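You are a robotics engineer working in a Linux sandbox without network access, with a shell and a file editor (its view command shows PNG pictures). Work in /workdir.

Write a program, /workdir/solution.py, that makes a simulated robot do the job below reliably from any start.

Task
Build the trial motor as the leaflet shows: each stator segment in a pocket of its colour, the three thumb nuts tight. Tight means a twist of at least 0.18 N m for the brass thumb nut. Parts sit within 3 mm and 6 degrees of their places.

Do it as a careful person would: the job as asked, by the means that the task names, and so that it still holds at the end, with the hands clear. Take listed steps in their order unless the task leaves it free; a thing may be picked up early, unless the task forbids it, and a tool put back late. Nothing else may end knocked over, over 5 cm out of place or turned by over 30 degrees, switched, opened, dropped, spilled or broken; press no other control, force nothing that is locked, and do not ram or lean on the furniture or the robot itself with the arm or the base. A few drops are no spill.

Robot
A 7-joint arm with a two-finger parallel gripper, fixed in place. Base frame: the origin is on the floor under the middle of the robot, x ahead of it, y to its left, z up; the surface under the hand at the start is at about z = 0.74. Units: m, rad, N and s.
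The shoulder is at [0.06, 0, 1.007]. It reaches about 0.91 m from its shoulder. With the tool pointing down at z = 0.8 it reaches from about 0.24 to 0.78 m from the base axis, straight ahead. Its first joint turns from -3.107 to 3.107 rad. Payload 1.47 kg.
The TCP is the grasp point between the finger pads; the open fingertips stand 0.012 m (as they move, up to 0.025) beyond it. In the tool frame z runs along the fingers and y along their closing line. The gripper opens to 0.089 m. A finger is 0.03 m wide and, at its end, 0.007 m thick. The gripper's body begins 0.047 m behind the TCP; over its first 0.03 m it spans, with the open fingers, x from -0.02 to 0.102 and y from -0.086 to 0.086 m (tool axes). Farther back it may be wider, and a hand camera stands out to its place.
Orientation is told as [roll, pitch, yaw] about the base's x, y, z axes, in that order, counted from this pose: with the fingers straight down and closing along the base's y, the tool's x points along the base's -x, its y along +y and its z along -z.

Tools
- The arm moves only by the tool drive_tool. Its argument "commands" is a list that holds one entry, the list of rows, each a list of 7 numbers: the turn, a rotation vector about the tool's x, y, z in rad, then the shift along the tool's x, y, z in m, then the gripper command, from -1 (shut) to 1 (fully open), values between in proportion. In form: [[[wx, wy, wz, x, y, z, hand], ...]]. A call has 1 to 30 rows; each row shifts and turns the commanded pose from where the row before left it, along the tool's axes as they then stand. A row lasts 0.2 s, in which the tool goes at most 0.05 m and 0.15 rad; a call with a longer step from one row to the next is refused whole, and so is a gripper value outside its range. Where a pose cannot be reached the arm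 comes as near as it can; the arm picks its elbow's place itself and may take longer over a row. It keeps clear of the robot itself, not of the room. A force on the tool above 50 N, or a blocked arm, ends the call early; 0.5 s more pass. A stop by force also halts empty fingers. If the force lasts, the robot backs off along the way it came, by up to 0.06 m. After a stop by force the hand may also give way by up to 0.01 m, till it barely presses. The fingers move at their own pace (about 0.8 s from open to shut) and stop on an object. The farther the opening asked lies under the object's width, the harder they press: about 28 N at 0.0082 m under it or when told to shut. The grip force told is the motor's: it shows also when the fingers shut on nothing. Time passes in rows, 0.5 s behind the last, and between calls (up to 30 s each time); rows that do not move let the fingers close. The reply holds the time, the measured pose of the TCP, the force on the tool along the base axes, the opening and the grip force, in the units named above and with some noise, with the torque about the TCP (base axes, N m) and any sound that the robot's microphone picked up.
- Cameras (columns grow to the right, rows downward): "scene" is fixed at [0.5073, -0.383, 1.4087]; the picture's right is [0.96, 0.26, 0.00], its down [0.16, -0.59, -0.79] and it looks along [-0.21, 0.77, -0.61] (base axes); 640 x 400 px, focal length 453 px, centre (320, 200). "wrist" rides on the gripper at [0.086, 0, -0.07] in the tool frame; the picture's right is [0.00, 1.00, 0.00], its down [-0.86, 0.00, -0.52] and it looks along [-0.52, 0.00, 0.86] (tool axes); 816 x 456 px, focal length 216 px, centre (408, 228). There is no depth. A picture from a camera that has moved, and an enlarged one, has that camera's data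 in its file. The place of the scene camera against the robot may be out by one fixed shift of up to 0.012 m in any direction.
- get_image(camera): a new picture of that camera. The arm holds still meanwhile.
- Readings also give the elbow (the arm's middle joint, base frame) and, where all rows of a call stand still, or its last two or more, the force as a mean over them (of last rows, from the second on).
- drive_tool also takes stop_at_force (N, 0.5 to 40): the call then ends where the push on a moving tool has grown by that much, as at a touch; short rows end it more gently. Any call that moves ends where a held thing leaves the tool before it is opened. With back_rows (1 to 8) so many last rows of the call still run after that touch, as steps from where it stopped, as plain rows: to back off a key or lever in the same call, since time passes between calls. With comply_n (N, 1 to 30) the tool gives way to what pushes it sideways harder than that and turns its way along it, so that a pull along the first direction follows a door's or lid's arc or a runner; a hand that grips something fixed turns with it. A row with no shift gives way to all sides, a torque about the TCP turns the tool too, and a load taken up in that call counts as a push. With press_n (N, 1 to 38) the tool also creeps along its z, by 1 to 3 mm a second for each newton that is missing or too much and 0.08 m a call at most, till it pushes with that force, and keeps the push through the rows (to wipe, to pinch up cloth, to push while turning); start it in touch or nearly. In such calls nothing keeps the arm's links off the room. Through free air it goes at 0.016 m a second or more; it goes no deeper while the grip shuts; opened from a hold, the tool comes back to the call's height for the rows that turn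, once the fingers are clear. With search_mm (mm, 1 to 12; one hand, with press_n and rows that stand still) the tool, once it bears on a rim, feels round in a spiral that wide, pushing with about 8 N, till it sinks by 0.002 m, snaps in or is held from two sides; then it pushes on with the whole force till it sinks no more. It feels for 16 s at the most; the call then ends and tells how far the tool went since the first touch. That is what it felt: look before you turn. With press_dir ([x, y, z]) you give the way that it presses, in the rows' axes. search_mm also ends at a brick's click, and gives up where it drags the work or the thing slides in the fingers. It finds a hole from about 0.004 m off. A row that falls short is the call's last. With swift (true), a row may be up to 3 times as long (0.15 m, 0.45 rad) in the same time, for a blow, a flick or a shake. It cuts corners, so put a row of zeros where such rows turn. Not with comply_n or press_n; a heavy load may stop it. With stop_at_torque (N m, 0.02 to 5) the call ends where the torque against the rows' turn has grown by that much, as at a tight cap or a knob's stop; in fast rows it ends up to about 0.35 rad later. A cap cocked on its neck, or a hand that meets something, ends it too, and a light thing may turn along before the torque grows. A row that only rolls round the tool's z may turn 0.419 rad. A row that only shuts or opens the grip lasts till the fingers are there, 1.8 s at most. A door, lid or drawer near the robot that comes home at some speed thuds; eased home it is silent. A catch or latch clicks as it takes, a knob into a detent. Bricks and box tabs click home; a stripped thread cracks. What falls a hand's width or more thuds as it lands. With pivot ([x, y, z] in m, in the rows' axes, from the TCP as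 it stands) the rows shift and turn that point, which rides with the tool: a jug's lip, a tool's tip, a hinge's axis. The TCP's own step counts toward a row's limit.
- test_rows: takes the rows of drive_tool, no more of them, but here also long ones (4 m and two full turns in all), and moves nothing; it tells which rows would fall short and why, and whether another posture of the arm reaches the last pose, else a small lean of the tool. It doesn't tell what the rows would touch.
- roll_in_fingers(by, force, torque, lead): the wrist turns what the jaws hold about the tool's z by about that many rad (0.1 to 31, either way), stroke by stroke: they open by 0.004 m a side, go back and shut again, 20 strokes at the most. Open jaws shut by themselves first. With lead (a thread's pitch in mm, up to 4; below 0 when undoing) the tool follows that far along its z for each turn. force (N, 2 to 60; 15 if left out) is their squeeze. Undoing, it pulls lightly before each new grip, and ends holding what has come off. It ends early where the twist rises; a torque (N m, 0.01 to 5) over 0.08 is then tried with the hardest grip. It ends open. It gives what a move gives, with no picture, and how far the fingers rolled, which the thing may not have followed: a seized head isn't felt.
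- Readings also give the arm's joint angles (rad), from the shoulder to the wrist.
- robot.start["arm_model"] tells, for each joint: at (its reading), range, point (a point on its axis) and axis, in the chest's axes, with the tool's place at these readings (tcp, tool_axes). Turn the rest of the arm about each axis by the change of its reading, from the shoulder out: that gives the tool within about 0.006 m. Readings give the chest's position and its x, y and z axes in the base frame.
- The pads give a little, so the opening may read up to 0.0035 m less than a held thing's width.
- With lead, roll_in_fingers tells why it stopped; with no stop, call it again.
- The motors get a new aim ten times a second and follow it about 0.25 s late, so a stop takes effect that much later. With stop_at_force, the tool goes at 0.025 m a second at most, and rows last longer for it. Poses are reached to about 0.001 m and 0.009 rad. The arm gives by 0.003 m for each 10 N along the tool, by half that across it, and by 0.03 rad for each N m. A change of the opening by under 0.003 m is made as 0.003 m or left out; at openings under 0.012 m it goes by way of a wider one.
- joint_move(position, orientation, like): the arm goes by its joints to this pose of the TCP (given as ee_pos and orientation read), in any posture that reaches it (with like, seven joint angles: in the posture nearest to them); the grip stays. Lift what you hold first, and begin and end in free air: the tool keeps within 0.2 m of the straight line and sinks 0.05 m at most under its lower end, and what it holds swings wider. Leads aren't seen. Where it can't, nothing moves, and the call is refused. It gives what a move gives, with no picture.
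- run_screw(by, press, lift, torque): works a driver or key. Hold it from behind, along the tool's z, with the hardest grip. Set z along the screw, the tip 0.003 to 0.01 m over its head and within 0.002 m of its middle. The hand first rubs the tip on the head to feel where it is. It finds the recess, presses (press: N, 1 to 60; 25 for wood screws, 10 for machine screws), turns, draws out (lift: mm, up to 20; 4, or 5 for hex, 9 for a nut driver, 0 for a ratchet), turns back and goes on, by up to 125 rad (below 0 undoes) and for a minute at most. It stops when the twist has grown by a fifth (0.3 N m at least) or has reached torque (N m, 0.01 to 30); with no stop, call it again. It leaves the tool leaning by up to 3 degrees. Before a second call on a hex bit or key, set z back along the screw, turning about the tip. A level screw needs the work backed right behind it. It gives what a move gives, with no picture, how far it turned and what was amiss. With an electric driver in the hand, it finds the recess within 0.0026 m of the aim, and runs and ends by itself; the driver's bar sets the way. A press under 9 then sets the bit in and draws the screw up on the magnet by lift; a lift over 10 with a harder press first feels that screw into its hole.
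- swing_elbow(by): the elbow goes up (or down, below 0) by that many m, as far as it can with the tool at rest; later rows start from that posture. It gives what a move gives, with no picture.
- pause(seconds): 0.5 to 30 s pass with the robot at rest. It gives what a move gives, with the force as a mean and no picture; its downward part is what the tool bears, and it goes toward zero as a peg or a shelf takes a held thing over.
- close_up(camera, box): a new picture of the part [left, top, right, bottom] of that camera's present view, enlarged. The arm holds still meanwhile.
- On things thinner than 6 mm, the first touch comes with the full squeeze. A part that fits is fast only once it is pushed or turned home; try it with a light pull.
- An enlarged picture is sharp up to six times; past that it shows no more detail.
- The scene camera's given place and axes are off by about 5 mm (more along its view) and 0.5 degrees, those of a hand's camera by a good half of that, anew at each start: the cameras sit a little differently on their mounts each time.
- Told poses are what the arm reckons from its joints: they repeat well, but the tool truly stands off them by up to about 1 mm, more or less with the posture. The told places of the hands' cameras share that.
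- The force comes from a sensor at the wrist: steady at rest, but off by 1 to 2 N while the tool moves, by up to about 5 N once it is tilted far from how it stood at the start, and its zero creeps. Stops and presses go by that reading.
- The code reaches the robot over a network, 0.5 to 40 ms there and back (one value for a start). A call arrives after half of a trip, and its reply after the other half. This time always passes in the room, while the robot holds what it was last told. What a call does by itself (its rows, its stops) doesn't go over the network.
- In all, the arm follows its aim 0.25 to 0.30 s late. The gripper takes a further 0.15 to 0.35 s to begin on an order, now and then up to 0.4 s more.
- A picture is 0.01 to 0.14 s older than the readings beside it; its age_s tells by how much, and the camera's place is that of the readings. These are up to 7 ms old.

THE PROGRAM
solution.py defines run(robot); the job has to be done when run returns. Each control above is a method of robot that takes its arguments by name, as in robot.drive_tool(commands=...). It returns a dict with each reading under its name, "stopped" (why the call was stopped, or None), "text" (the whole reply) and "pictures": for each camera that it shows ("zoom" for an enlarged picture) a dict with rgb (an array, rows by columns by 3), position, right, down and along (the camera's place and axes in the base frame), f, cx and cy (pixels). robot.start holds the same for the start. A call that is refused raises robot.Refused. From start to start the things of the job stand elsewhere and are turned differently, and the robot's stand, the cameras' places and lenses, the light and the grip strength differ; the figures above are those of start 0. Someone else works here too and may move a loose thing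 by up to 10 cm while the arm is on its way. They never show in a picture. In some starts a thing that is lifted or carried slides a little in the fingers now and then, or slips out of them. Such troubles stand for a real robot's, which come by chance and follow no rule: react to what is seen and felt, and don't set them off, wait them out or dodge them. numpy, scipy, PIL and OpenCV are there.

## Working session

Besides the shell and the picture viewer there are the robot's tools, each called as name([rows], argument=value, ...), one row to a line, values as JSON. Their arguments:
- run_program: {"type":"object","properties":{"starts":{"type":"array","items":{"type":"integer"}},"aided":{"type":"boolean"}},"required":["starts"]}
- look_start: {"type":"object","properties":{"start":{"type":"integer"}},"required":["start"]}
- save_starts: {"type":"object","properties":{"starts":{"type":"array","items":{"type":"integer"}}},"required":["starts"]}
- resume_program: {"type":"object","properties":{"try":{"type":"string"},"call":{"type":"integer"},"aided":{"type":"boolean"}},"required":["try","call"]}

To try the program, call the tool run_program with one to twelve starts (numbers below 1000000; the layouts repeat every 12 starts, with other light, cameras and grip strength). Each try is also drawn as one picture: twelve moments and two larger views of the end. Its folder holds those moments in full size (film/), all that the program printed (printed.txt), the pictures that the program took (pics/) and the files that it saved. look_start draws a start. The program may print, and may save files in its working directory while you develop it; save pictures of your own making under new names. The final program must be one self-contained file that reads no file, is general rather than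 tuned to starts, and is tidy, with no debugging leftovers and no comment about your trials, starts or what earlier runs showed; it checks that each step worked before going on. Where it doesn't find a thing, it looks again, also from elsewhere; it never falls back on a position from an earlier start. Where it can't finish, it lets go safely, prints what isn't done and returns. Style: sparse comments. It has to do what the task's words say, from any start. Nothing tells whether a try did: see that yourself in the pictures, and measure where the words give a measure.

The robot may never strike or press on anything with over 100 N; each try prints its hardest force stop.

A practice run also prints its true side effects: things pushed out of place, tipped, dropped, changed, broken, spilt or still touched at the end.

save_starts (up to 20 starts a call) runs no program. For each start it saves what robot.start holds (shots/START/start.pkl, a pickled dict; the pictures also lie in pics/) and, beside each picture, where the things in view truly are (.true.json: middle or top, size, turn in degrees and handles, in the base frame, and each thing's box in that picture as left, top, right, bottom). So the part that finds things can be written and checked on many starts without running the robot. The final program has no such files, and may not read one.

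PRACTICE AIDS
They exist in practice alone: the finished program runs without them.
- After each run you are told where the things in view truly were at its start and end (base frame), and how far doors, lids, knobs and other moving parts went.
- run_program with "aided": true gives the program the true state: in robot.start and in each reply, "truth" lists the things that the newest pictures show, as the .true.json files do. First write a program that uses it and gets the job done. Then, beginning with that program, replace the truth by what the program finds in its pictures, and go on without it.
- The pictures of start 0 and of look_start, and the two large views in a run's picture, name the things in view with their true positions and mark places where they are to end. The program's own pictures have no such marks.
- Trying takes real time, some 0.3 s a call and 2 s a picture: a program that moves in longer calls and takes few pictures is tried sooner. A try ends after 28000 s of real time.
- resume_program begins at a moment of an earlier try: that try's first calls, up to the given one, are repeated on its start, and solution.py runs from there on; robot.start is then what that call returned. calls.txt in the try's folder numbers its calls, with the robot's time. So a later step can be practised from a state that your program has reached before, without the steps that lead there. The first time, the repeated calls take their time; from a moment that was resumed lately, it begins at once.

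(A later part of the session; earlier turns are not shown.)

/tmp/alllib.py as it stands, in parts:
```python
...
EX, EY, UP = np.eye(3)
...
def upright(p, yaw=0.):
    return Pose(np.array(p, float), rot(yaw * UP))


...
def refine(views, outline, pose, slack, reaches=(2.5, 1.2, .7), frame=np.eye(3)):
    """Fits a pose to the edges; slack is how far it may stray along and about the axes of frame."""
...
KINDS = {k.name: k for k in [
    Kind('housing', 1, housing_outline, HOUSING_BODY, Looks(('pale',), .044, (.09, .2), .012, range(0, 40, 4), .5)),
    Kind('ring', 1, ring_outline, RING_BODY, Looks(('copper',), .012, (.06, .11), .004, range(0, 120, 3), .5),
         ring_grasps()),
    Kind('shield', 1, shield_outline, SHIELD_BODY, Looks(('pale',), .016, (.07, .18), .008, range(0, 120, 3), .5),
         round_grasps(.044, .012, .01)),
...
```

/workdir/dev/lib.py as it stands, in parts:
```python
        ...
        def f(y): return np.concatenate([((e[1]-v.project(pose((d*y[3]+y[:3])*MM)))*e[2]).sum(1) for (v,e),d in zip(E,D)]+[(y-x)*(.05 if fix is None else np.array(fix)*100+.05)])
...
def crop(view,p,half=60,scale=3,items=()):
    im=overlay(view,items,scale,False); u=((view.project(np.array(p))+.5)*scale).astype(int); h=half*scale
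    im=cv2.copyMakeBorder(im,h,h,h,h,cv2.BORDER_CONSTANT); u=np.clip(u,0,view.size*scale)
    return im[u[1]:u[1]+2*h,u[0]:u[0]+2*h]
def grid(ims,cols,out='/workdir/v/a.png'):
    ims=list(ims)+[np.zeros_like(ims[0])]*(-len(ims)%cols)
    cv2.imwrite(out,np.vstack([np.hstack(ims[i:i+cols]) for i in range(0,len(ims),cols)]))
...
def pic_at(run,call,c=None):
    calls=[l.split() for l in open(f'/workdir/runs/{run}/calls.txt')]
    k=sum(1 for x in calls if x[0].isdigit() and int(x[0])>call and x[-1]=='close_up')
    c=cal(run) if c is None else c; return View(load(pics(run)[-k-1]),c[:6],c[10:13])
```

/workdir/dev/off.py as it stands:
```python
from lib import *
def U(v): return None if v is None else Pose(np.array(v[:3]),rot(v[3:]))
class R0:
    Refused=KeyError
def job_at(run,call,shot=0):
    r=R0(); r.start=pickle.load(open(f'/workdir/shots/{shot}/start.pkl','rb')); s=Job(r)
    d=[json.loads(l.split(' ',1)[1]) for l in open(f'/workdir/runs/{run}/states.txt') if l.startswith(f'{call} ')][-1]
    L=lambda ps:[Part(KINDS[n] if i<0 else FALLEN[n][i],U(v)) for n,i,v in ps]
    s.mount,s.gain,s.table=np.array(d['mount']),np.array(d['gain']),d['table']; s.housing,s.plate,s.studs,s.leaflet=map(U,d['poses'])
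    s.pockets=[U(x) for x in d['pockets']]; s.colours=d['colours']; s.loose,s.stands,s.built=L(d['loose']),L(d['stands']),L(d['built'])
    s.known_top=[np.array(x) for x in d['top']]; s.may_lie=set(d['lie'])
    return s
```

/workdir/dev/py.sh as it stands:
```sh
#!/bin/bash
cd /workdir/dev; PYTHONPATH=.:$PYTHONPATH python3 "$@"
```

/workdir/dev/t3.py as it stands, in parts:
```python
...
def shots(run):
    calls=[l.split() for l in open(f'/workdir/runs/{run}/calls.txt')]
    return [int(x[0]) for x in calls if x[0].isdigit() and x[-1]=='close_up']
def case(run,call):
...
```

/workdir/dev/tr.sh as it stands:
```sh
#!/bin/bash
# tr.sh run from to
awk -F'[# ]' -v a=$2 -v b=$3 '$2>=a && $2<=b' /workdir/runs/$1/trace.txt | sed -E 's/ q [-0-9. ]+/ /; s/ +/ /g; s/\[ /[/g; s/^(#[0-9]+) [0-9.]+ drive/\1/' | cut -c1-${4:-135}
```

run_program(starts=[1040,1044,1045,1046,1047,1048,1049,1050])

```text
start 1040: the program ran to its end; ended at 1627 s after 672 calls; force stops 0; side effects: none; picture: runs/051_start1040/film.png
truly, at the start (base frame, m): trial motor housing middle [0.535, 0.15, 0.794], turned -90.0 degrees; red stator segment middle [0.39, 0.239, 0.762], turned -167.0 degrees; yellow stator segment middle [0.393, 0.515, 0.762], turned -66.0 degrees; blue stator segment middle [0.7, 0.512, 0.762], turned -126.0 degrees; red stator segment middle [0.398, 0.361, 0.762], turned 118.0 degrees; yellow stator segment middle [0.412, 0.447, 0.762], turned 129.0 degrees; blue stator segment middle [0.329, 0.266, 0.762], turned -111.0 degrees; red stator segment middle [0.507, 0.294, 0.762], turned -22.0 degrees; yellow stator segment middle [0.615, 0.443, 0.762], turned 127.0 degrees; blue stator segment middle [0.601, 0.292, 0.762], turned -130.0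 degrees; motor bearing middle [0.69, 0.344, 0.748], turned -75.0 degrees; motor bearing middle [0.578, 0.366, 0.748], turned 47.0 degrees; magnet rotor middle [0.367, 0.046, 0.799], turned 28.0 degrees; terminal ring middle [0.463, -0.117, 0.749], turned 2.0 degrees; three-armed end shield middle [0.643, -0.043, 0.749], turned -118.0 degrees; white spacer middle [0.538, -0.227, 0.748], turned -30.0 degrees
truly, at the end (base frame, m): trial motor housing middle [0.535, 0.15, 0.794], turned -90.0 degrees; red stator segment middle [0.515, 0.186, 0.792], turned 30.0 degrees; yellow stator segment middle [0.543, 0.11, 0.792], turned -170.0 degrees; blue stator segment middle [0.542, 0.189, 0.792], turned -10.0 degrees; red stator segment middle [0.515, 0.115, 0.792], turned 150.0 degrees; blue stator segment middle [0.496, 0.136, 0.792], turned 110.0 degrees; red stator segment middle [0.576, 0.15, 0.792], turned -89.0 degrees; yellow stator segment middle [0.497, 0.164, 0.792], turned 70.0 degrees; blue stator segment middle [0.566, 0.124, 0.792], turned -130.0 degrees; motor bearing middle [0.536, 0.15, 0.852], turned -83.0 degrees; magnet rotor middle [0.535, 0.15, 0.819], turned 32.0 degrees; terminal ring middle [0.542, 0.161, 0.822], turned 30.0 degrees; three-armed end shield middle [0.541, 0.138, 0.843], turned -90.0 degrees; white spacer middle [0.524, 0.084, 0.826], turned 67.0 degrees; brass thumb nut middle [0.523, 0.084, 0.848], turned -169.0 degrees; brass thumb nut middle [0.484, 0.193, 0.848], turned 143.0 degrees
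Trying again, as the yellow has left the fingers.
Trying again, as the yellow has left the fingers.
Trying again, as the yellow has left the fingers.
The motor is built, and its nuts are tight.

start 1044: the program crashed; ended at 738 s after 398 calls; force stops 0; side effects: none; picture: runs/051_start1044/film.png
truly, at the start (base frame, m): trial motor housing middle [0.308, 0.449, 0.794], turned -45.0 degrees; red stator segment middle [0.45, 0.518, 0.762], turned -33.0 degrees; yellow stator segment middle [0.125, 0.451, 0.762], turned -56.0 degrees; blue stator segment middle [0.125, 0.668, 0.762], turned -125.0 degrees; red stator segment middle [0.214, 0.609, 0.762], turned -87.0 degrees; yellow stator segment middle [0.214, 0.704, 0.762], turned -6.0 degrees; blue stator segment middle [-0.052, 0.567, 0.762], turned -65.0 degrees; red stator segment middle [0.091, 0.533, 0.762], turned 35.0 degrees; yellow stator segment middle [0.347, 0.639, 0.762], turned -59.0 degrees; blue stator segment middle [0.052, 0.685, 0.762], turned -120.0 degrees; motor bearing middle [0.02, 0.504, 0.748], turned 162.0 degrees; motor bearing middle [0.237, 0.367, 0.748], turned 118.0 degrees; magnet rotor middle [0.629, 0.214, 0.799], turned 55.0 degrees; terminal ring middle [0.337, 0.265, 0.749], turned 153.0 degrees; three-armed end shield middle [0.506, 0.388, 0.749], turned 25.0 degrees; white spacer middle [0.463, 0.162, 0.748], turned 165.0 degrees
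truly, at the end (base frame, m): trial motor housing middle [0.308, 0.449, 0.794], turned -45.0 degrees; red stator segment middle [0.336, 0.478, 0.792], turned -45.0 degrees; yellow stator segment middle [0.341, 0.426, 0.792], turned -125.0 degrees; blue stator segment middle [0.29, 0.412, 0.792], turned 155.0 degrees; red stator segment middle [0.318, 0.41, 0.792], turned -165.0 degrees; yellow stator segment middle [0.27, 0.431, 0.792], turned 115.0 degrees; blue stator segment middle [0.347, 0.453, 0.792], turned -85.0 degrees; red stator segment middle [0.268, 0.46, 0.792], turned 75.0 degrees; yellow stator segment middle [0.311, 0.49, 0.792], turned -5.0 degrees; blue stator segment middle [0.071, 0.537, 0.752], turned 65.0 degrees; motor bearing middle [0.308, 0.45, 0.77], turned 155.0 degrees; motor bearing middle [0.237, 0.367, 0.748], turned 118.0 degrees; magnet rotor middle [0.629, 0.214, 0.799], turned 55.0 degrees; terminal ring middle [0.337, 0.265, 0.749], turned 153.0 degrees; three-armed end shield middle [0.506, 0.388, 0.749], turned 25.0 degrees; white spacer middle [0.463, 0.162, 0.748], turned 165.0 degrees
Trying again, as the blue has left the fingers.
Trying again, as the blue has left the fingers.
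Trying again, as the blue has left the fingers.
Trying again, as the blue is not between the fingers.
Trying again, as the blue is not between the fingers.
Traceback (most recent call last):
  File "solution.py", line 2055, in run
    try: _run(r)
         ~~~~^^^
  File "solution.py", line 1953, in run
    job.build()
    ~~~~~~~~~^^
  File "solution.py", line 1936, in build
    self.persist(self.mount_part, fit)
    ~~~~~~~~~~~~^^^^^^^^^^^^^^^^^^^^^^
  File "solution.py", line 1928, in persist
    return step(fit)
  File "solution.py", line 2046, in _mount
    return _mp(s,fit)
  File "solution.py", line 1908, in mount_part
    self.fetch(fit.kind, self.seats(fit))
    ~~~~~~~~~~^^^^^^^^^^^^^^^^^^^^^^^^^^^
  File "solution.py", line 1601, in fetch
    part, grasp = self.approach(name, seats)
                  ~~~~~~~~~~~~~^^^^^^^^^^^^^
  File "solution.py", line 1993, in g
    try: r=f(s,*a,**k)
           ~^^^^^^^^^^
  File "solution.py", line 1523, in approach
    seen = self.notice(self.view(place + chosen.kind.looks.face * UP, 1.8), place, .13)
  File "solution.py", line 1993, in g
    try: r=f(s,*a,**k)
           ~^^^^^^^^^^
  File "solution.py", line 1424, in notice
    bare = view.colours(view.project(top), view.masks['table'].astype(np.float32))[shown]
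           ~~~~~~~~~~~~^^^^^^^^^^^^^^^^^^^^^^^^^^^^^^^^^^^^^^^^^^^^^^^^^^^^^^^^^^^
  File "solution.py", line 431, in colours
    m = uv.reshape(-1, uv.shape[-2], 2).astype(np.float32)
        ~~~~~~~~~~^^^^^^^^^^^^^^^^^^^^^
ValueError: cannot reshape array of size 0 into shape (0,2)

start 1045: the program ran to its end; ended at 1457 s after 572 calls; force stops 0; side effects: none; picture: runs/051_start1045/film.png
truly, at the start (base frame, m): trial motor housing middle [0.535, 0.15, 0.794], turned -90.0 degrees; red stator segment middle [0.42, 0.212, 0.762], turned -99.0 degrees; yellow stator segment middle [0.383, 0.305, 0.762], turned -13.0 degrees; blue stator segment middle [0.502, 0.421, 0.762], turned -105.0 degrees; red stator segment middle [0.569, 0.39, 0.762], turned 73.0 degrees; yellow stator segment middle [0.426, 0.424, 0.762], turned -61.0 degrees; blue stator segment middle [0.607, 0.588, 0.762], turned 0.0 degrees; red stator segment middle [0.411, 0.585, 0.762], turned -130.0 degrees; yellow stator segment middle [0.461, 0.318, 0.762], turned -121.0 degrees; blue stator segment middle [0.653, 0.437, 0.762], turned 59.0 degrees; motor bearing middle [0.645, 0.244, 0.748], turned 135.0 degrees; motor bearing middle [0.339, 0.195, 0.748], turned 38.0 degrees; magnet rotor middle [0.811, -0.165, 0.799], turned -84.0 degrees; terminal ring middle [0.392, 0.06, 0.749], turned 0.0 degrees; three-armed end shield middle [0.58, -0.021, 0.749], turned -162.0 degrees; white spacer middle [0.648, -0.147, 0.748], turned 160.0 degrees
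truly, at the end (base frame, m): trial motor housing middle [0.535, 0.15, 0.794], turned -90.0 degrees; red stator segment middle [0.575, 0.15, 0.792], turned -90.0 degrees; yellow stator segment middle [0.542, 0.11, 0.792], turned -170.0 degrees; blue stator segment middle [0.567, 0.124, 0.792], turned -131.0 degrees; red stator segment middle [0.514, 0.185, 0.792], turned 29.0 degrees; yellow stator segment middle [0.567, 0.176, 0.792], turned -50.0 degrees; blue stator segment middle [0.497, 0.136, 0.792], turned 110.0 degrees; red stator segment middle [0.515, 0.115, 0.792], turned 150.0 degrees; yellow stator segment middle [0.497, 0.164, 0.792], turned 70.0 degrees; blue stator segment middle [0.542, 0.19, 0.792], turned -10.0 degrees; motor bearing middle [0.536, 0.149, 0.852], turned 103.0 degrees; magnet rotor middle [0.535, 0.149, 0.819], turned -95.0 degrees; terminal ring middle [0.542, 0.16, 0.822], turned 30.0 degrees; three-armed end shield middle [0.522, 0.15, 0.843], turned 150.0 degrees; white spacer middle [0.523, 0.083, 0.826], turned -92.0 degrees; brass thumb nut middle [0.523, 0.084, 0.848], turned 99.0 degrees
The motor is built, and its nuts are tight.

start 1046: the program ran to its end; ended at 1693 s after 715 calls; force stops 0; side effects: none; picture: runs/051_start1046/film.png
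truly, at the start (base frame, m): trial motor housing middle [0.535, 0.1, 0.794], turned -90.0 degrees; red stator segment middle [0.366, 0.419, 0.762], turned 145.0 degrees; yellow stator segment middle [0.513, -0.013, 0.762], turned -9.0 degrees; blue stator segment middle [0.616, 0.497, 0.762], turned 85.0 degrees; red stator segment middle [0.671, 0.002, 0.762], turned 11.0 degrees; yellow stator segment middle [0.571, 0.215, 0.762], turned -71.0 degrees; blue stator segment middle [0.73, 0.344, 0.762], turned 114.0 degrees; red stator segment middle [0.691, 0.253, 0.762], turned 108.0 degrees; yellow stator segment middle [0.645, 0.155, 0.762], turned -159.0 degrees; blue stator segment middle [0.47, 0.323, 0.762], turned -43.0 degrees; motor bearing middle [0.464, 0.391, 0.748], turned -99.0 degrees; motor bearing middle [0.673, 0.068, 0.748], turned 46.0 degrees; magnet rotor middle [0.605, -0.379, 0.799], turned -174.0 degrees; terminal ring middle [0.394, -0.2, 0.749], turned 33.0 degrees; three-armed end shield middle [0.573, -0.133, 0.749], turned -92.0 degrees; white spacer middle [0.333, 0.032, 0.748], turned 121.0 degrees
truly, at the end (base frame, m): trial motor housing middle [0.535, 0.1, 0.794], turned -90.0 degrees; red stator segment middle [0.515, 0.064, 0.792], turned 150.0 degrees; yellow stator segment middle [0.497, 0.114, 0.792], turned 70.0 degrees; blue stator segment middle [0.542, 0.139, 0.792], turned -10.0 degrees; red stator segment middle [0.515, 0.135, 0.792], turned 30.0 degrees; yellow stator segment middle [0.567, 0.126, 0.792], turned -49.0 degrees; blue stator segment middle [0.497, 0.086, 0.792], turned 110.0 degrees; red stator segment middle [0.576, 0.1, 0.792], turned -90.0 degrees; yellow stator segment middle [0.542, 0.06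, 0.792], turned -170.0 degrees; blue stator segment middle [0.566, 0.073, 0.792], turned -130.0 degrees; motor bearing middle [0.535, 0.1, 0.852], turned -5.0 degrees; magnet rotor middle [0.535, 0.1, 0.819], turned -128.0 degrees; terminal ring middle [0.541, 0.11, 0.822], turned 30.0 degrees; three-armed end shield middle [0.542, 0.088, 0.843], turned -90.0 degrees; white spacer middle [0.523, 0.034, 0.826], turned 155.0 degrees; white spacer middle [0.484, 0.142, 0.826], turned 144.0 degrees
Trying again, as the bearing has left the fingers.
Trying again, as the spacer has left the fingers.
The motor is built, and its nuts are tight.

start 1047: the program ran to its end; ended at 1393 s after 549 calls; force stops 0; side effects: none; picture: runs/051_start1047/film.png
truly, at the start (base frame, m): trial motor housing middle [0.343, 0.414, 0.794], turned -45.0 degrees; red stator segment middle [0.237, 0.575, 0.762], turned -95.0 degrees; yellow stator segment middle [0.164, 0.405, 0.762], turned 5.0 degrees; blue stator segment middle [0.303, 0.651, 0.762], turned -120.0 degrees; red stator segment middle [0.015, 0.536, 0.762], turned -1.0 degrees; yellow stator segment middle [0.161, 0.664, 0.762], turned -103.0 degrees; blue stator segment middle [0.101, 0.598, 0.762], turned 105.0 degrees; red stator segment middle [0.049, 0.678, 0.762], turned 76.0 degrees; yellow stator segment middle [0.422, 0.539, 0.762], turned 176.0 degrees; blue stator segment middle [0.196, 0.719, 0.762], turned -165.0 degrees; motor bearing middle [0.37, 0.571, 0.748], turned -39.0 degrees; motor bearing middle [0.223, 0.275, 0.748], turned 78.0 degrees; magnet rotor middle [0.542, 0.034, 0.799], turned -17.0 degrees; terminal ring middle [0.448, 0.214, 0.749], turned 51.0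 degrees; three-armed end shield middle [0.542, 0.337, 0.749], turned -137.0 degrees; white spacer middle [0.601, 0.132, 0.748], turned 35.0 degrees
truly, at the end (base frame, m): trial motor housing middle [0.343, 0.414, 0.794], turned -45.0 degrees; red stator segment middle [0.353, 0.374, 0.792], turned -165.0 degrees; yellow stator segment middle [0.346, 0.455, 0.792], turned -5.0 degrees; blue stator segment middle [0.384, 0.417, 0.792], turned -84.0 degrees; red stator segment middle [0.372, 0.443, 0.792], turned -45.0 degrees; yellow stator segment middle [0.306, 0.396, 0.792], turned 115.0 degrees; blue stator segment middle [0.32, 0.448, 0.792], turned 35.0 degrees; red stator segment middle [0.304, 0.424, 0.792], turned 75.0 degrees; yellow stator segment middle [0.376, 0.391, 0.792], turned -125.0 degrees; blue stator segment middle [0.325, 0.376, 0.792], turned 155.0 degrees; motor bearing middle [0.343, 0.414, 0.852], turned 75.0 degrees; magnet rotor middle [0.343, 0.414, 0.819], turned 42.0 degrees; terminal ring middle [0.34, 0.426, 0.822], turned 75.0 degrees; three-armed end shield middle [0.333, 0.404, 0.843], turned -165.0 degrees; white spacer middle [0.381, 0.359, 0.826], turned 79.0 degrees; white spacer middle [0.276, 0.408, 0.826], turned 59.0 degrees
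The motor is built, and its nuts are tight.

start 1048: the program ran to its end; ended at 1619 s after 673 calls; force stops 0; side effects: none; picture: runs/051_start1048/film.png
truly, at the start (base frame, m): trial motor housing middle [0.484, 0.343, 0.794], turned -45.0 degrees; red stator segment middle [0.339, 0.413, 0.762], turned -72.0 degrees; yellow stator segment middle [0.213, 0.519, 0.762], turned -130.0 degrees; blue stator segment middle [0.324, 0.263, 0.762], turned -44.0 degrees; red stator segment middle [0.603, 0.466, 0.762], turned -136.0 degrees; yellow stator segment middle [0.193, 0.459, 0.762], turned -129.0 degrees; blue stator segment middle [0.103, 0.446, 0.762], turned 134.0 degrees; red stator segment middle [0.368, 0.565, 0.762], turned -141.0 degrees; yellow stator segment middle [0.489, 0.516, 0.762], turned 56.0 degrees; blue stator segment middle [0.324, 0.609, 0.762], turned 2.0 degrees; motor bearing middle [0.569, 0.418, 0.748], turned -106.0 degrees; motor bearing middle [0.386, 0.46, 0.748], turned 59.0 degrees; magnet rotor middle [0.874, 0.324, 0.799], turned -164.0 degrees; terminal ring middle [0.542, 0.129, 0.749], turned -55.0 degrees; three-armed end shield middle [0.704, 0.262, 0.749], turned -62.0 degrees; white spacer middle [0.724, -0.041, 0.748], turned -99.0 degrees
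truly, at the end (base frame, m): trial motor housing middle [0.484, 0.343, 0.794], turned -45.0 degrees; red stator segment middle [0.513, 0.372, 0.792], turned -44.0 degrees; yellow stator segment middle [0.517, 0.32, 0.792], turned -125.0 degrees; blue stator segment middle [0.525, 0.347, 0.792], turned -86.0 degrees; red stator segment middle [0.446, 0.353, 0.792], turned 75.0 degrees; yellow stator segment middle [0.447, 0.326, 0.792], turned 115.0 degrees; blue stator segment middle [0.467, 0.306, 0.792], turned 155.0 degrees; red stator segment middle [0.495, 0.304, 0.792], turned -165.0 degrees; blue stator segment middle [0.461, 0.376, 0.792], turned 35.0 degrees; motor bearing middle [0.485, 0.343, 0.852], turned -110.0 degrees; magnet rotor middle [0.485, 0.343, 0.819], turned -135.0 degrees; terminal ring middle [0.497, 0.339, 0.822], turned -45.0 degrees; three-armed end shield middle [0.497, 0.339, 0.843], turned -45.0 degrees; brass thumb nut middle [0.523, 0.288, 0.848], turned -167.0 degrees; brass thumb nut middle [0.418, 0.337, 0.848], turned 21.0 degrees; brass thumb nut middle [0.513, 0.404, 0.848], turned -78.0 degrees
Trying again, as the red is not between the fingers.
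Trying again, as the blue has left the fingers.
The motor is built, and its nuts are tight.

start 1049: the program ran to its end; ended at 1770 s after 894 calls; force stops 0; side effects: none; picture: runs/051_start1049/film.png
truly, at the start (base frame, m): trial motor housing middle [0.449, 0.449, 0.794], turned -45.0 degrees; red stator segment middle [0.292, 0.51, 0.762], turned 128.0 degrees; yellow stator segment middle [0.173, 0.702, 0.762], turned 10.0 degrees; blue stator segment middle [0.401, 0.794, 0.762], turned 98.0 degrees; red stator segment middle [0.106, 0.622, 0.762], turned 162.0 degrees; yellow stator segment middle [0.337, 0.619, 0.762], turned 100.0 degrees; blue stator segment middle [0.476, 0.64, 0.762], turned -105.0 degrees; red stator segment middle [0.35, 0.386, 0.762], turned 20.0 degrees; yellow stator segment middle [0.324, 0.722, 0.762], turned 125.0 degrees; blue stator segment middle [0.126, 0.536, 0.762], turned -103.0 degrees; motor bearing middle [0.253, 0.399, 0.748], turned 95.0 degrees; motor bearing middle [0.361, 0.291, 0.748], turned -135.0 degrees; magnet rotor middle [0.853, 0.196, 0.764], turned -125.0 degrees; terminal ring middle [0.555, 0.22, 0.749], turned 35.0 degrees; three-armed end shield middle [0.708, 0.354, 0.749], turned 36.0 degrees; white spacer middle [0.706, 0.142, 0.748], turned -103.0 degrees
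truly, at the end (base frame, m): trial motor housing middle [0.449, 0.449, 0.794], turned -45.0 degrees; red stator segment middle [0.478, 0.478, 0.792], turned -44.0 degrees; yellow stator segment middle [0.452, 0.489, 0.792], turned -5.0 degrees; blue stator segment middle [0.425, 0.483, 0.792], turned 35.0 degrees; red stator segment middle [0.46, 0.409, 0.792], turned -165.0 degrees; yellow stator segment middle [0.412, 0.432, 0.792], turned 115.0 degrees; blue stator segment middle [0.432, 0.412, 0.792], turned 155.0 degrees; red stator segment middle [0.409, 0.459, 0.792], turned 75.0 degrees; yellow stator segment middle [0.482, 0.426, 0.792], turned -125.0 degrees; blue stator segment middle [0.49, 0.452, 0.792], turned -85.0 degrees; motor bearing middle [0.648, 0.383, 0.787], turned 65.0 degrees; motor bearing middle [0.449, 0.449, 0.77], turned -99.0 degrees; magnet rotor middle [0.614, 0.396, 0.775], turned -78.0 degrees; terminal ring middle [0.446, 0.462, 0.822], turned 75.0 degrees; three-armed end shield middle [0.627, 0.405, 0.78], turned 48.0 degrees; white spacer middle [0.477, 0.51, 0.826], turned 9.0 degrees
Trying again, as the bearing has left the fingers.
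Trying again, as the blue has left the fingers.
Trying again, as the blue has left the fingers.
Trying again, as the shield has left the fingers.
Trying again, as the nut is not between the fingers.
Trying again, as the nut has left the fingers.
Trying again, as the nut is not between the fingers.
Trying again, as the nut is not between the fingers.
Trying again, as the nut is not between the fingers.
Trying again, as the nut is not between the fingers.
Trying again, as the nut is not between the fingers.
Trying again, as the nut is not between the fingers.
Trying again, as the nut is not between the fingers.
Trying again, as the nut is not between the fingers.
Trying again, as the nut is not between the fingers.
Trying again, as the nut is not between the fingers.
Trying again, as the nut is not between the fingers.
Trying again, as the nut is not between the fingers.
Trying again, as the nut is not between the fingers.
Trying again, as the nut is not between the fingers.
Stopped, as the step with the nut keeps failing. Not done: nut, nut, nut, the last check of the nuts.

start 1050: the program ran to its end; ended at 1534 s after 613 calls; force stops 0; side effects: none; picture: runs/051_start1050/film.png
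truly, at the start (base frame, m): trial motor housing middle [0.378, 0.449, 0.794], turned -45.0 degrees; red stator segment middle [0.221, 0.427, 0.762], turned -35.0 degrees; yellow stator segment middle [0.294, 0.251, 0.762], turned -129.0 degrees; blue stator segment middle [0.015, 0.661, 0.762], turned -30.0 degrees; red stator segment middle [0.333, 0.675, 0.762], turned 76.0 degrees; yellow stator segment middle [0.175, 0.39, 0.762], turned -96.0 degrees; blue stator segment middle [0.445, 0.589, 0.762], turned 31.0 degrees; red stator segment middle [0.16, 0.811, 0.762], turned 131.0 degrees; yellow stator segment middle [0.258, 0.725, 0.762], turned 5.0 degrees; blue stator segment middle [0.484, 0.542, 0.762], turned -9.0 degrees; motor bearing middle [0.281, 0.346, 0.748], turned -173.0 degrees; motor bearing middle [0.16, 0.53, 0.748], turned 113.0 degrees; magnet rotor middle [0.788, 0.199, 0.764], turned -119.0 degrees; terminal ring middle [0.431, 0.208, 0.749], turned -177.0 degrees; three-armed end shield middle [0.573, 0.37, 0.749], turned -73.0 degrees; white spacer middle [0.724, 0.355, 0.748], turned -71.0 degrees
truly, at the end (base frame, m): trial motor housing middle [0.378, 0.449, 0.794], turned -45.0 degrees; red stator segment middle [0.407, 0.479, 0.792], turned -45.0 degrees; yellow stator segment middle [0.382, 0.49, 0.792], turned -5.0 degrees; blue stator segment middle [0.419, 0.453, 0.792], turned -85.0 degrees; red stator segment middle [0.34, 0.459, 0.792], turned 75.0 degrees; yellow stator segment middle [0.412, 0.425, 0.792], turned -125.0 degrees; blue stator segment middle [0.355, 0.483, 0.792], turned 35.0 degrees; red stator segment middle [0.389, 0.41, 0.792], turned -165.0 degrees; yellow stator segment middle [0.342,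 0.432, 0.792], turned 115.0 degrees; blue stator segment middle [0.361, 0.412, 0.792], turned 155.0 degrees; motor bearing middle [0.377, 0.448, 0.858], turned -164.0 degrees; magnet rotor middle [0.378, 0.449, 0.826], turned -123.0 degrees; terminal ring middle [0.37, 0.441, 0.822], turned -165.0 degrees; three-armed end shield middle [0.39, 0.445, 0.843], turned -45.0 degrees; white spacer middle [0.417, 0.394, 0.826], turned -38.0 degrees; white spacer middle [0.312, 0.443, 0.826], turned 41.0 degrees
The motor is built, and its nuts are tight.
```

```bash
cd /workdir; awk '/---- rotor/{f=1} f{print} /---- nut/{exit}' runs/051_start1050/log.txt | grep -v "notice\|approach" | cut -c1-150
```

```text
#298 ---- rotor
#305 t548 take w47.3 F[-0.4 -0.4 -5.4] q[-0.2 -0.2  1. ]
#311 t563 put_down rot/0/100(182,522) q[ 0.5 -0.3  0.2]
   joint_move #314 [ 1.3  0.1  0.   1.7 -0.   1.3 -0. ]
#327 t598 take w11.7 F[-0.3 -0.3 -4.6] q[ 0. -0.  0.]
#329 t605 measure_load  0.00>0.60 d[ 8.8  1.6 28.4] r[-0.1 19.6 -1.6] w11.7 
#331 t607 measure_load  0.38>0.60 d[-26.8   2.1 -25.3] r[  0.1 -25.7   0.3] w11.7 
#333 t610 measure_load  0.28>0.72 d[21.  -2.4 24.2] r[ 0.  24.3  0.4] w11.7 
#335 t614 measure_load  0.72>0.72 d[-0.9 -0.3 -0.1] r[ 0.  -0.1  0.2] w11.7 
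#337 t621 foot 22.4 F[-0.1 -0.6 -3.6]
   joint_move #341 [ 1.1  0.1 -0.1  1.7  0.   1.3  0.4]
#343 t633 inspect rotor 0.84 high -3.0 
#350 ---- ring
#358 t656 take w55.9 F[-0.5 -0.3 -1.1] q[-0.4  0.1  1.3]
#360 t659 measure_load  0.55>0.93 d[-1.   0.6 -2. ] r[ 0.  -0.1 -2.7] w55.9 
#362 t664 foot 74.2 F[-0.6 -0.2 -0.5]
#365 t668 inspect ring 0.83 high -0.3 
#370 ---- spacer
#377 t687 take w14.8 F[-0.2 -0.4 -0.1] q[-0.4  0.3  1.1]
#379 t692 measure_load  0.90>0.92 d[ 0.1  0.9 -0. ] r[-0.  0. -0.] w14.8 
#381 t697 foot 78.2 F[-0.7 -0.3 -0.1]
#384 t699 inspect spacer 0.88 high 0.6 
#388 ---- spacer
#395 t718 take w14.3 F[-0.3 -0.2 -0.2] q[-0.   0.1 -0.1]
#403 t732 put_down spa100(643,358) q[-0.1  0.1 -0.1]
#409 t740 take w14.8 F[-0.2  0.  -0.3] q[-0.1  0.1  0.1]
#411 t744 measure_load  0.86>0.86 d[-0.3 -0.  -0.1] r[0. 0. 0.] w14.8 
#413 t749 foot 78.4 F[-0.5 -0.3  0.3]
#416 t752 inspect spacer 0.89 high 1.2 
#420 ---- spacer
#428 t774 take w14.3 F[-0.5 -0.2 -0.2] q[-0.3  0.4 -0. ]
#433 t786 put_down spa100(575,218) q[ 0.2  0.4 -0.4]
#439 t795 take w14.3 F[-0.1 -0.3 -0.2] q[-0.4  0.3 -0.1]
#441 t799 measure_load  0.76>0.78 d[ 0.1  0.1 -0.1] r[ 0.  0. -0.] w14.3 
#443 t804 foot 78.1 F[-0.2 -0.2  0.4]
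#446 t806 inspect spacer 0.86 high 1.1 
#450 ---- shield
#457 t823 take w43.7 F[-0.4 -0.2 -1.4] q[-0.2  0.2 -1.4]
#459 t827 measure_load  0.83>0.83 d[-0.2  0.3 -0.2] r[-0.   0.2 -0.1] w43.7 
#461 t833 foot 94.0 F[-0.2 -0.1 -0.5]
#464 t835 inspect shield 0.71 high -0.1 
#469 ---- bearing
#476 t853 take w32.0 F[-0.1 -0.3 -0.8] q[-0.1  0.  -1.2]
#478 t856 measure_load  0.95>0.95 d[-0.9  0.1  0.2] r[0.  0.1 0. ] w32.0 
#482 t861 foot 131.0 F[ 0.1  0.4 -0.1]
#489 t867 push left -0.2 w32.0
   !! #507 drive_tool stopped in row 1: the held thing left the tool; the commanded pose is now the measured one
#508 t886 push left 5.2 w14.8
#511 t890 press proud 0.2
#518 ---- nut
```

```bash
cd /workdir; awk '/---- shield/{f=1} f{print}' runs/051_start1049/log.txt | grep -v "approach" | cut -c1-150 | head -70
```

```text
#475 ---- shield
#477 t872 notice shi63(703,342) | 5
#481 t878 take w43.1 F[ 0.3  0.1 -0.9] q[ 0.2 -0.3  0.2]
#486 t890 put_down shi100(623,360) q[ 0.3 -0.4  0.3]
#488 t892 notice shi76(623,360) | 5
#494 t900 take w43.1 F[ 0.1  0.2 -1.4] q[ 0.3 -0.3  0.1]
   !! #495 drive_tool stopped in row 8: the held thing left the tool; the commanded pose is now the measured one
#497 t908 notice nut83(452,308) | 4
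   joint_move #499 [ 0.6  0.1  0.   1.7 -0.   1.3 -1.6]
#502 t918 notice shi58(575,394) bea92(254,399) nut86(452,308) | 5
   fit area 862 start [577.1 406.3 770.6] tilt 9
#508 t926 find_stray [577.  395.4 745.5] size [119.5 135.7  28.2] 
#513 t939 take w43.1 F[ 0.5  0.2 -1.9] q[-0.3  0.2  1.1]
#518 t951 put_down shi/-1/100(558,235) q[-0.3  0.2  0.9]
#518 ---- shield
#520 t954 notice  | 5
#522 t957 notice bea/0/65(329,250) nut87(452,309) | 6
#524 t961 notice shi77(560,237) nut78(453,308) | 6
#528 t968 take w43.1 F[ 0.4  0.2 -1.9] q[-0.4  0.3  1.3]
#530 t971 measure_load  0.76>0.76 d[-0.3 -0.8  0.1] r[ 0.   0.  -0.3] w43.1 
#532 t977 foot 93.7 F[ 0.3  0.1 -1.5]
#535 t980 inspect shield 0.66 high -0.0 
#539 ---- bearing
#541 t989 notice bea89(254,398) | 5
#546 t996 take w31.9 F[ 0.6  0.2 -1.5] q[-0.2  0.1  1.5]
#548 t999 measure_load  0.94>0.94 d[-0.4 -0.5  0.3] r[ 0.   0.1 -0. ] w31.9 
#551 t1004 foot 128.8 F[ 1.2  0.2 -0.6]
#558 t1009 push left -0.5 w31.9
#581 t1034 push left 5.3 w15.7
#584 t1038 press proud 0.4
#590 ---- nut
#592 t1051 notice nut93(606,103) | 4
#598 t1060 take w26.3 F[ 0.8 -0.2 -1.3] q[-0.4  0.3  1.1]
#600 t1064 measure_load  0.81>0.82 d[-1.3 -0.4  0.1] r[-0.   0.1  0. ] w26.3 
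#602 t1066 foot 105.6 F[ 1.8  2.  -3.1]
   !! #603 roll_in_fingers the grip shut on nothing
   ~~ #603 heard: thud
   roll 1.92 2 [488.9 390.4 877. ]
#603 t1086 turn RAISES the nut is not between the fingers [488.9 390.4 877. ] w0.0
#605 t1088 inspect nut 0.08 high None 
#607 t1093 notice nut80(452,308) | 3
#610 t1100 notice nut77(452,308) | 2
   fit area 44 start [480.9 406.3 846.6] tilt 99
#614 t1110 find_stray [483.2 398.7 813.8] size [24.1 28.1 27.8] 
#620 t1124 take w19.9 F[ 6.5  5.9 -9.1] q[-0.3  0.1  1.7]
   !! #621 drive_tool stopped in row 11: the held thing left the tool; the commanded pose is now the measured one
#621 t1127 put_down RAISES the nut has left the fingers [540.4 326.3 830.5] w0.0
#624 t1130 notice nut78(453,308) | 2
#627 t1138 notice nut79(453,308) | 2
   fit area 155 start [466.8 482.7 814.6] tilt 79
#634 t1150 find_stray [455.5 468.4 810.1] size [27.3 19.5 28.1] 
#642 t1172 take RAISES the nut is not between the fingers [455.3 469.3 856.4] w48.4
#645 t1178 notice nut83(452,308) | 2
#648 t1186 notice nut90(452,308) | 2
   fit area 150 start [466.8 482.7 822.6] tilt 71
#653 t1192 find_stray [454.8 472.1 810.9] size [28.5 23.8 28.3] 
#659 t1214 take RAISES the nut is not between the fingers [454.3 469.  856.4] w47.9
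#662 t1221 notice nut83(452,307) | 2
#665 t1228 notice nut89(451,308) | 2
   fit area 154 start [466.8 482.7 818.6] tilt 77
#671 t1236 find_stray [455.2 469.8 812. ] size [27.9 20.7 28.3] 
#678 t1259 take RAISES the nut is not between the fingers [453.6 462.5 854.5] w49.6
#681 t1266 notice nut85(452,308) | 2
#684 t1274 notice nut91(451,308) | 2
   fit area 155 start [466.8 482.7 818.6] tilt 70
#688 t1279 find_stray [456.1 472.1 809.4] size [28.3 24.3 28.4] 
#695 t1303 take RAISES the nut is not between the fingers [456.7 470.8 853.7] w46.5
#698 t1309 notice nut86(452,308) | 2
#701 t1317 notice nut91(451,308) | 2
   fit area 146 start [466.8 482.7 826.6] tilt 68
```

```bash
cd /workdir; dev/tr.sh 051_start1050 479 511 | cut -c1-135; echo; dev/tr.sh 051_start1049 551 603 | cut -c1-125 | awk 'NR<9 || NR%3==0 || NR>28'
```

```text
#479 2 [377.5 449.5 921. ] [0.1 0.2 -60.3] F [-0.1 0. -0.6] T [-1. -2. 0.] w32.0 g28 
#480 2 [377.4 449.5 922.4] [0.1 0.2 -59.8] F [-0.3 -0.1 -0.6] T [1. -4. 0.] w32.0 g28 
#481 2 [377.4 449.5 922.1] [0.1 0.2 -60.3] F [-0.2 -0.2 -0.7] T [3. -3. 0.] w32.0 g28 
#482 17 [378.2 450.1 906.7] [0.4 0.4 -60.4] F [0.1 0.4 -0.1] T [1. -4. 1.] w32.0 g28 stopped in row 10: the force on the tool changed b
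#483 1 [377.7 449.8 906.9] [0.5 0.2 -60.4] F [0.7 1. 5. ] T [6. -6. 0.] w32.0 g28 
#484 1 [377.9 449.8 906. ] [0.7 0.2 -60.4] F [0.5 0.1 8.9] T [6. -5. 0.] w32.0 g28 
#485 1 [377.9 449.9 904.8] [0.8 0.3 -60.4] F [1.3 0.4 11.5] T [1. -5. 0.] w32.0 g28 
#486 1 [377.8 449.9 903.9] [0.9 0.3 -60.4] F [1. -0.1 12.5] T [5. -5. 0.] w32.0 g28 
#487 1 [377.9 449.7 901.9] [1. 0.4 -60.4] F [1.5 1.2 12.2] T [6. -5. 1.] w32.0 g28 
#488 1 [377.9 449.6 901.5] [1. 0.4 -60.4] F [1.2 1.3 12.6] T [4. -8. 0.] w32.0 g28 
#489 2 [376.5 448.5 901.5] [0.2 0. -60.4] F [0.9 0.4 0.3] T [4. -11. -1.] w32.0 g28 
#490 1 [376.6 448.5 901.4] [-0.2 0.3 -60.4] F [-0.1 0. -0.5] T [0. -2. -1.] w42.1 g0 
#491 5 [376.2 448.8 972. ] [-0.1 0.3 -60.4] F [-0.4 -0.1 -0.2] T [1. -6. 0.] w42.1 g0 
#492 1 [376.3 448.9 971.3] [-0.1 0.3 -60.4] F [-0.3 0. -0.2] T [-1. -5. 0.] w14.8 g0 
#493 7 [377.5 448.4 924.6] [0. -0.2 -59.9] F [-0.2 -0.1 -0.2] T [1. -3. 0.] w14.8 g0 
#494 18 [378. 448.6 907.5] [0. -0.2 -59.9] F [-0.1 -0.1 0. ] T [1. -2. -1.] w14.8 g0 stopped in row 9: the force on the tool changed by
#495 1 [377.8 448.5 907.2] [0.3 -0.1 -59.9] F [0.1 -0.7 5.2] T [-1. -5. 0.] w14.8 g0 
#496 1 [378. 448.9 907.2] [0.5 0. -59.9] F [-1.1 -2.3 11.1] T [-5. -1. -1.] w14.8 g0 
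#497 1 [378.1 448.8 905.4] [0.6 0.1 -59.9] F [-0.9 -0.8 12. ] T [-7. 2. 0.] w14.8 g1 
#498 1 [377.8 448.6 901.7] [0.8 0.1 -59.9] F [0.4 -0.5 12.3] T [-1. -3. 0.] w14.8 g0 
#499 1 [377.6 448.5 897.4] [0.9 0.2 -59.9] F [0.8 0.8 12. ] T [3. -7. 0.] w14.8 g0 
#500 1 [377.7 448.2 893.2] [0.9 0.2 -59.9] F [1. 0.9 12. ] T [8. -7. 0.] w15.1 g0 
#501 1 [377.7 448.4 889.6] [0.8 0.2 -59.9] F [0.9 0.8 11.9] T [10. -8. 0.] w15.1 g0 
#502 1 [377.5 448.3 885.8] [0.9 0.2 -59.9] F [0.9 0.7 12. ] T [4. -8. 1.] w15.1 g1 
#503 1 [377.7 448.3 885.5] [0.8 0.3 -59.9] F [-1.8 -1.7 18.4] T [-8. 4. 0.] w15.1 g1 
#504 1 [377.8 448.4 885.5] [0.7 0.3 -59.9] F [-2.2 -4.3 25. ] T [-21. 16. 2.] w15.1 g1 
#505 1 [377.4 448.2 885.4] [1. 0.4 -59.9] F [-2.1 -3.9 29.8] T [-26. 14. 2.] w15.6 g2 
#506 1 [377.2 448. 885.4] [1.2 0.5 -59.9] F [-2. -3.4 33.4] T [-30. 15. 2.] w16.1 g3 
#507 1 [377.5 448.4 885.5] [0.6 0.3 -59.9] F [0.1 -1.2 2.4] T [-13. 0. 2.] w11.7 g5 stopped in row 1: the held thing left the tool; the
#508 1 [377.8 449. 885.5] [0.2 -0.2 -59.9] F [0.2 -0.2 2.3] T [2. 0. -1.] w14.8 g0 
#509 2 [378. 449. 890.] [0.1 -0.2 -59.9] F [-0.3 -0.2 -0.3] T [3. -6. -1.] w14.8 g0 
#510 5 [378.5 448.8 885.5] [0.1 -0.2 -59.9] F [-0.2 -0.7 0.6] T [1. -1. 0.] w14.8 g0 stopped in row 4: the force on the tool changed by
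#511 5 [378.2 448.3 946. ] [0.2 -0.2 -59.9] F [0.1 -0.1 -0.4] T [1. 0. 0.] w14.8 g0 

#551 17 [449.7 449. 903.2] [-0.2 -0.3 135. ] F [1.2 0.2 -0.6] T [-4. 5. -1.] w31.9 g28 stopped in row 11: the force on the to
#552 1 [449.8 448.8 903.2] [-0.5 -0.5 135. ] F [0.9 0.7 4.1] T [-4. 9. -1.] w31.9 g27 
#553 1 [449.9 448.8 903. ] [-0.8 -0.5 135. ] F [-0.3 -0.5 9.4] T [-8. 10. -1.] w31.9 g28 
#554 1 [449.9 448.6 900.6] [-0.9 -0.5 135. ] F [1.2 0.3 10.1] T [-3. 9. -1.] w31.9 g28 
#555 1 [449.9 448.6 899.8] [-0.7 -0.5 135. ] F [0. 0.3 12.9] T [-1. 10. 0.] w31.9 g28 
#556 1 [449.9 448.5 898.9] [-0.7 -0.5 135. ] F [0. 0.2 12.9] T [1. 12. 0.] w31.9 g28 
#557 1 [449.8 448.4 897.7] [-0.8 -0.5 135. ] F [1.5 1.4 12.5] T [4. 8. -1.] w31.9 g28 
#558 2 [449.5 448.3 897.7] [0. -0.3 135. ] F [1.3 0.8 -0.2] T [1. -1. 0.] w31.9 g28 
#559 1 [448.9 447.7 897.4] [0. -0.3 135. ] F [0.7 0.2 -0.8] T [-4. 10. -1.] w42.0 g0 
#562 9 [449.6 448.1 924.4] [0.2 0.1 120.3] F [0.8 0.2 -0.7] T [-4. 13. -1.] w15.1 g0 
#565 2 [450.4 448.3 924. ] [-0.4 -0.4 119.8] F [0.6 0. -0.7] T [-1. 9. -1.] w15.1 g0 
#568 1 [449.5 449. 904.5] [-0.1 0. 120.3] F [0.4 0.7 4.6] T [-2. 11. -1.] w15.1 g0 
#571 1 [449.5 448.7 899.9] [-0.6 -0.3 120.4] F [-0.3 0.2 12.9] T [-1. 13. -1.] w15.1 g0 
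#574 1 [449.4 448.7 887.8] [-0.7 -0.3 120.4] F [0.2 0.9 13.3] T [4. 9. -1.] w15.1 g0 
#577 1 [449.5 448.5 884.9] [-0.7 -0.3 120.4] F [-1.3 -1.8 25.6] T [-16. 30. 0.] w15.7 g2 
#579 1 [449.2 448.4 884.9] [-0.8 -0.5 120.4] F [-3.1 -2.4 33.8] T [-38. 46. -7.] w13.2 g8 
#580 1 [449. 448.4 884.9] [-0.9 -0.5 120.4] F [-0.9 -0.9 34.1] T [-40. 51. -4.] w13.2 g8 
#581 3 [449.3 448.1 885.1] [0.3 0.3 120.4] F [0.6 -0.2 -0.5] T [-1. 9. -1.] w15.7 g0 
#582 2 [449.1 448.2 889.8] [0.3 0.3 120.4] F [0.7 0.1 -0.9] T [-2. 12. -2.] w15.7 g0 
#583 5 [449. 448.2 885.2] [0.3 0.3 120.4] F [0.7 -0.5 -0.1] T [1. 14. -1.] w15.7 g0 stopped in row 4: the force on the tool c
#584 5 [448.7 448. 945.6] [0.1 0.3 119.9] F [0.6 0. -1. ] T [-1. 10. -2.] w15.7 g0 
#585 13 [403.8 528.3 953.5] [-0.2 11.5 160.2] F [0.9 0. -0.5] T [-1. 11. -3.] w88.8 g0 
#586 2 [404. 528.7 953.6] [-0.2 11.5 160.2] F [0.6 0.1 -0.6] T [-1. 6. -2.] w88.8 g0 
#588 10 [363.7 416.2 954. ] [0.1 11.2 160.7] F [0.9 0. -1. ] T [0. 10. -3.] w88.8 g0 
#589 2 [363.6 416.2 954. ] [-0.3 11.5 160.1] F [0.9 -0.3 -0.5] T [3. 11. -2.] w88.8 g0 
#591 17 [606. 102.7 826.1] [-0.3 0.1 113.8] F [0.9 0. -0.6] T [0. 14. -1.] w41.7 g0 
#593 3 [605.9 102.1 788.9] [-0.1 0.1 114.6] F [0.8 0. -0.8] T [-1. 12. -1.] w41.7 g0 
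#594 2 [607.1 104.4 788.4] [-0.1 0.1 114.7] F [0.6 0.1 -0.8] T [-3. 9. -1.] w41.7 g0 
#595 2 [607. 104.3 788.4] [-0.1 0.1 115.2] F [0.5 0.1 -0.9] T [-3. 8. -1.] w41.7 g0 
#596 7 [606.7 103.8 771.6] [-0.1 0.1 115.1] F [0.6 -0.1 -0.8] T [0. 9. -1.] w41.7 g0 
#597 1 [606.9 103.8 771.6] [-0.1 -0.2 115.2] F [0.6 -0.2 -0.9] T [0. 9. -1.] w26.3 g28 
#598 4 [607.4 103.1 788.8] [-0.1 -0.2 115.2] F [0.8 -0.2 -1.3] T [1. 12. -1.] w26.3 g28 
#599 16 [488.4 394.6 895.6] [0.1 -0.2 149.5] F [0.9 0.1 -1. ] T [-2. 14. -1.] w26.3 g28 
#601 2 [488.9 392.6 888.3] [0. -0.2 150.3] F [0.6 0. -1. ] T [-1. 8. -1.] w26.3 g28 
#602 7 [488.9 393.1 877.3] [0. -0.1 150.3] F [1.8 2. -3.1] T [4. 5. -1.] w26.3 g28 stopped in row 6: the force on the tool ch
#603 1086.5 roll_ 0 [488.9 390.4 877. ] [-0.1 -0.4 -139.6] F [0.8 0.1 -0.6] T [-3. 12. -1.] w0.0 g23 the grip shut on nothing
```

```bash
cd /workdir; cat > dev/t2.py <<'E'
from t3 import *
ims=[]
run='051_start1050'; s=job_at(run,518,0); sh=shots(run)
print([k for k in sh if 460<k<560])
k=KINDS['bearing']; seat=upright(s.housing.p+.104*UP,0)
for c in (514,517,[c for c in sh if c>530][0],sh[-1]):
    v=pic_at(run,c)
    sc,pose=max((refine([v],k.outline,seat+h*UP,(.0004,.0004,.003,.004,.004,.02)) for h in (0,.004,.008)),key=lambda f:f[0])
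    print(c,sc,(pose.p-seat.p)*1e3)
    ims.append(cv2.resize(crop(v,seat([0,0,.016]),70,3,[(k.outline,seat,'')]),(300,300)))
run='051_start1049'; s,name,now=case(run,614); seat=upright(s.housing.p+.104*UP,0)
for v in s.before[1]+now:
    ims.append(cv2.resize(crop(v,s.housing.p+[.015,-.02,.09],200,2),(300,300),interpolation=cv2.INTER_AREA))
grid(ims,4)
E
dev/py.sh t2.py
```

```text
[464, 467, 469, 471, 478, 513, 518, 520, 530, 541, 543, 545, 547, 553]
514 0.9166666666666666 [-0.4   0.95 -1.4 ]
517 0.9166666666666666 [-0.4   0.95 -1.4 ]
541 0.11458333333333333 [-0.05 -0.09  7.51]
594 0.4583333333333333 [-1.06  0.14  2.87]
```

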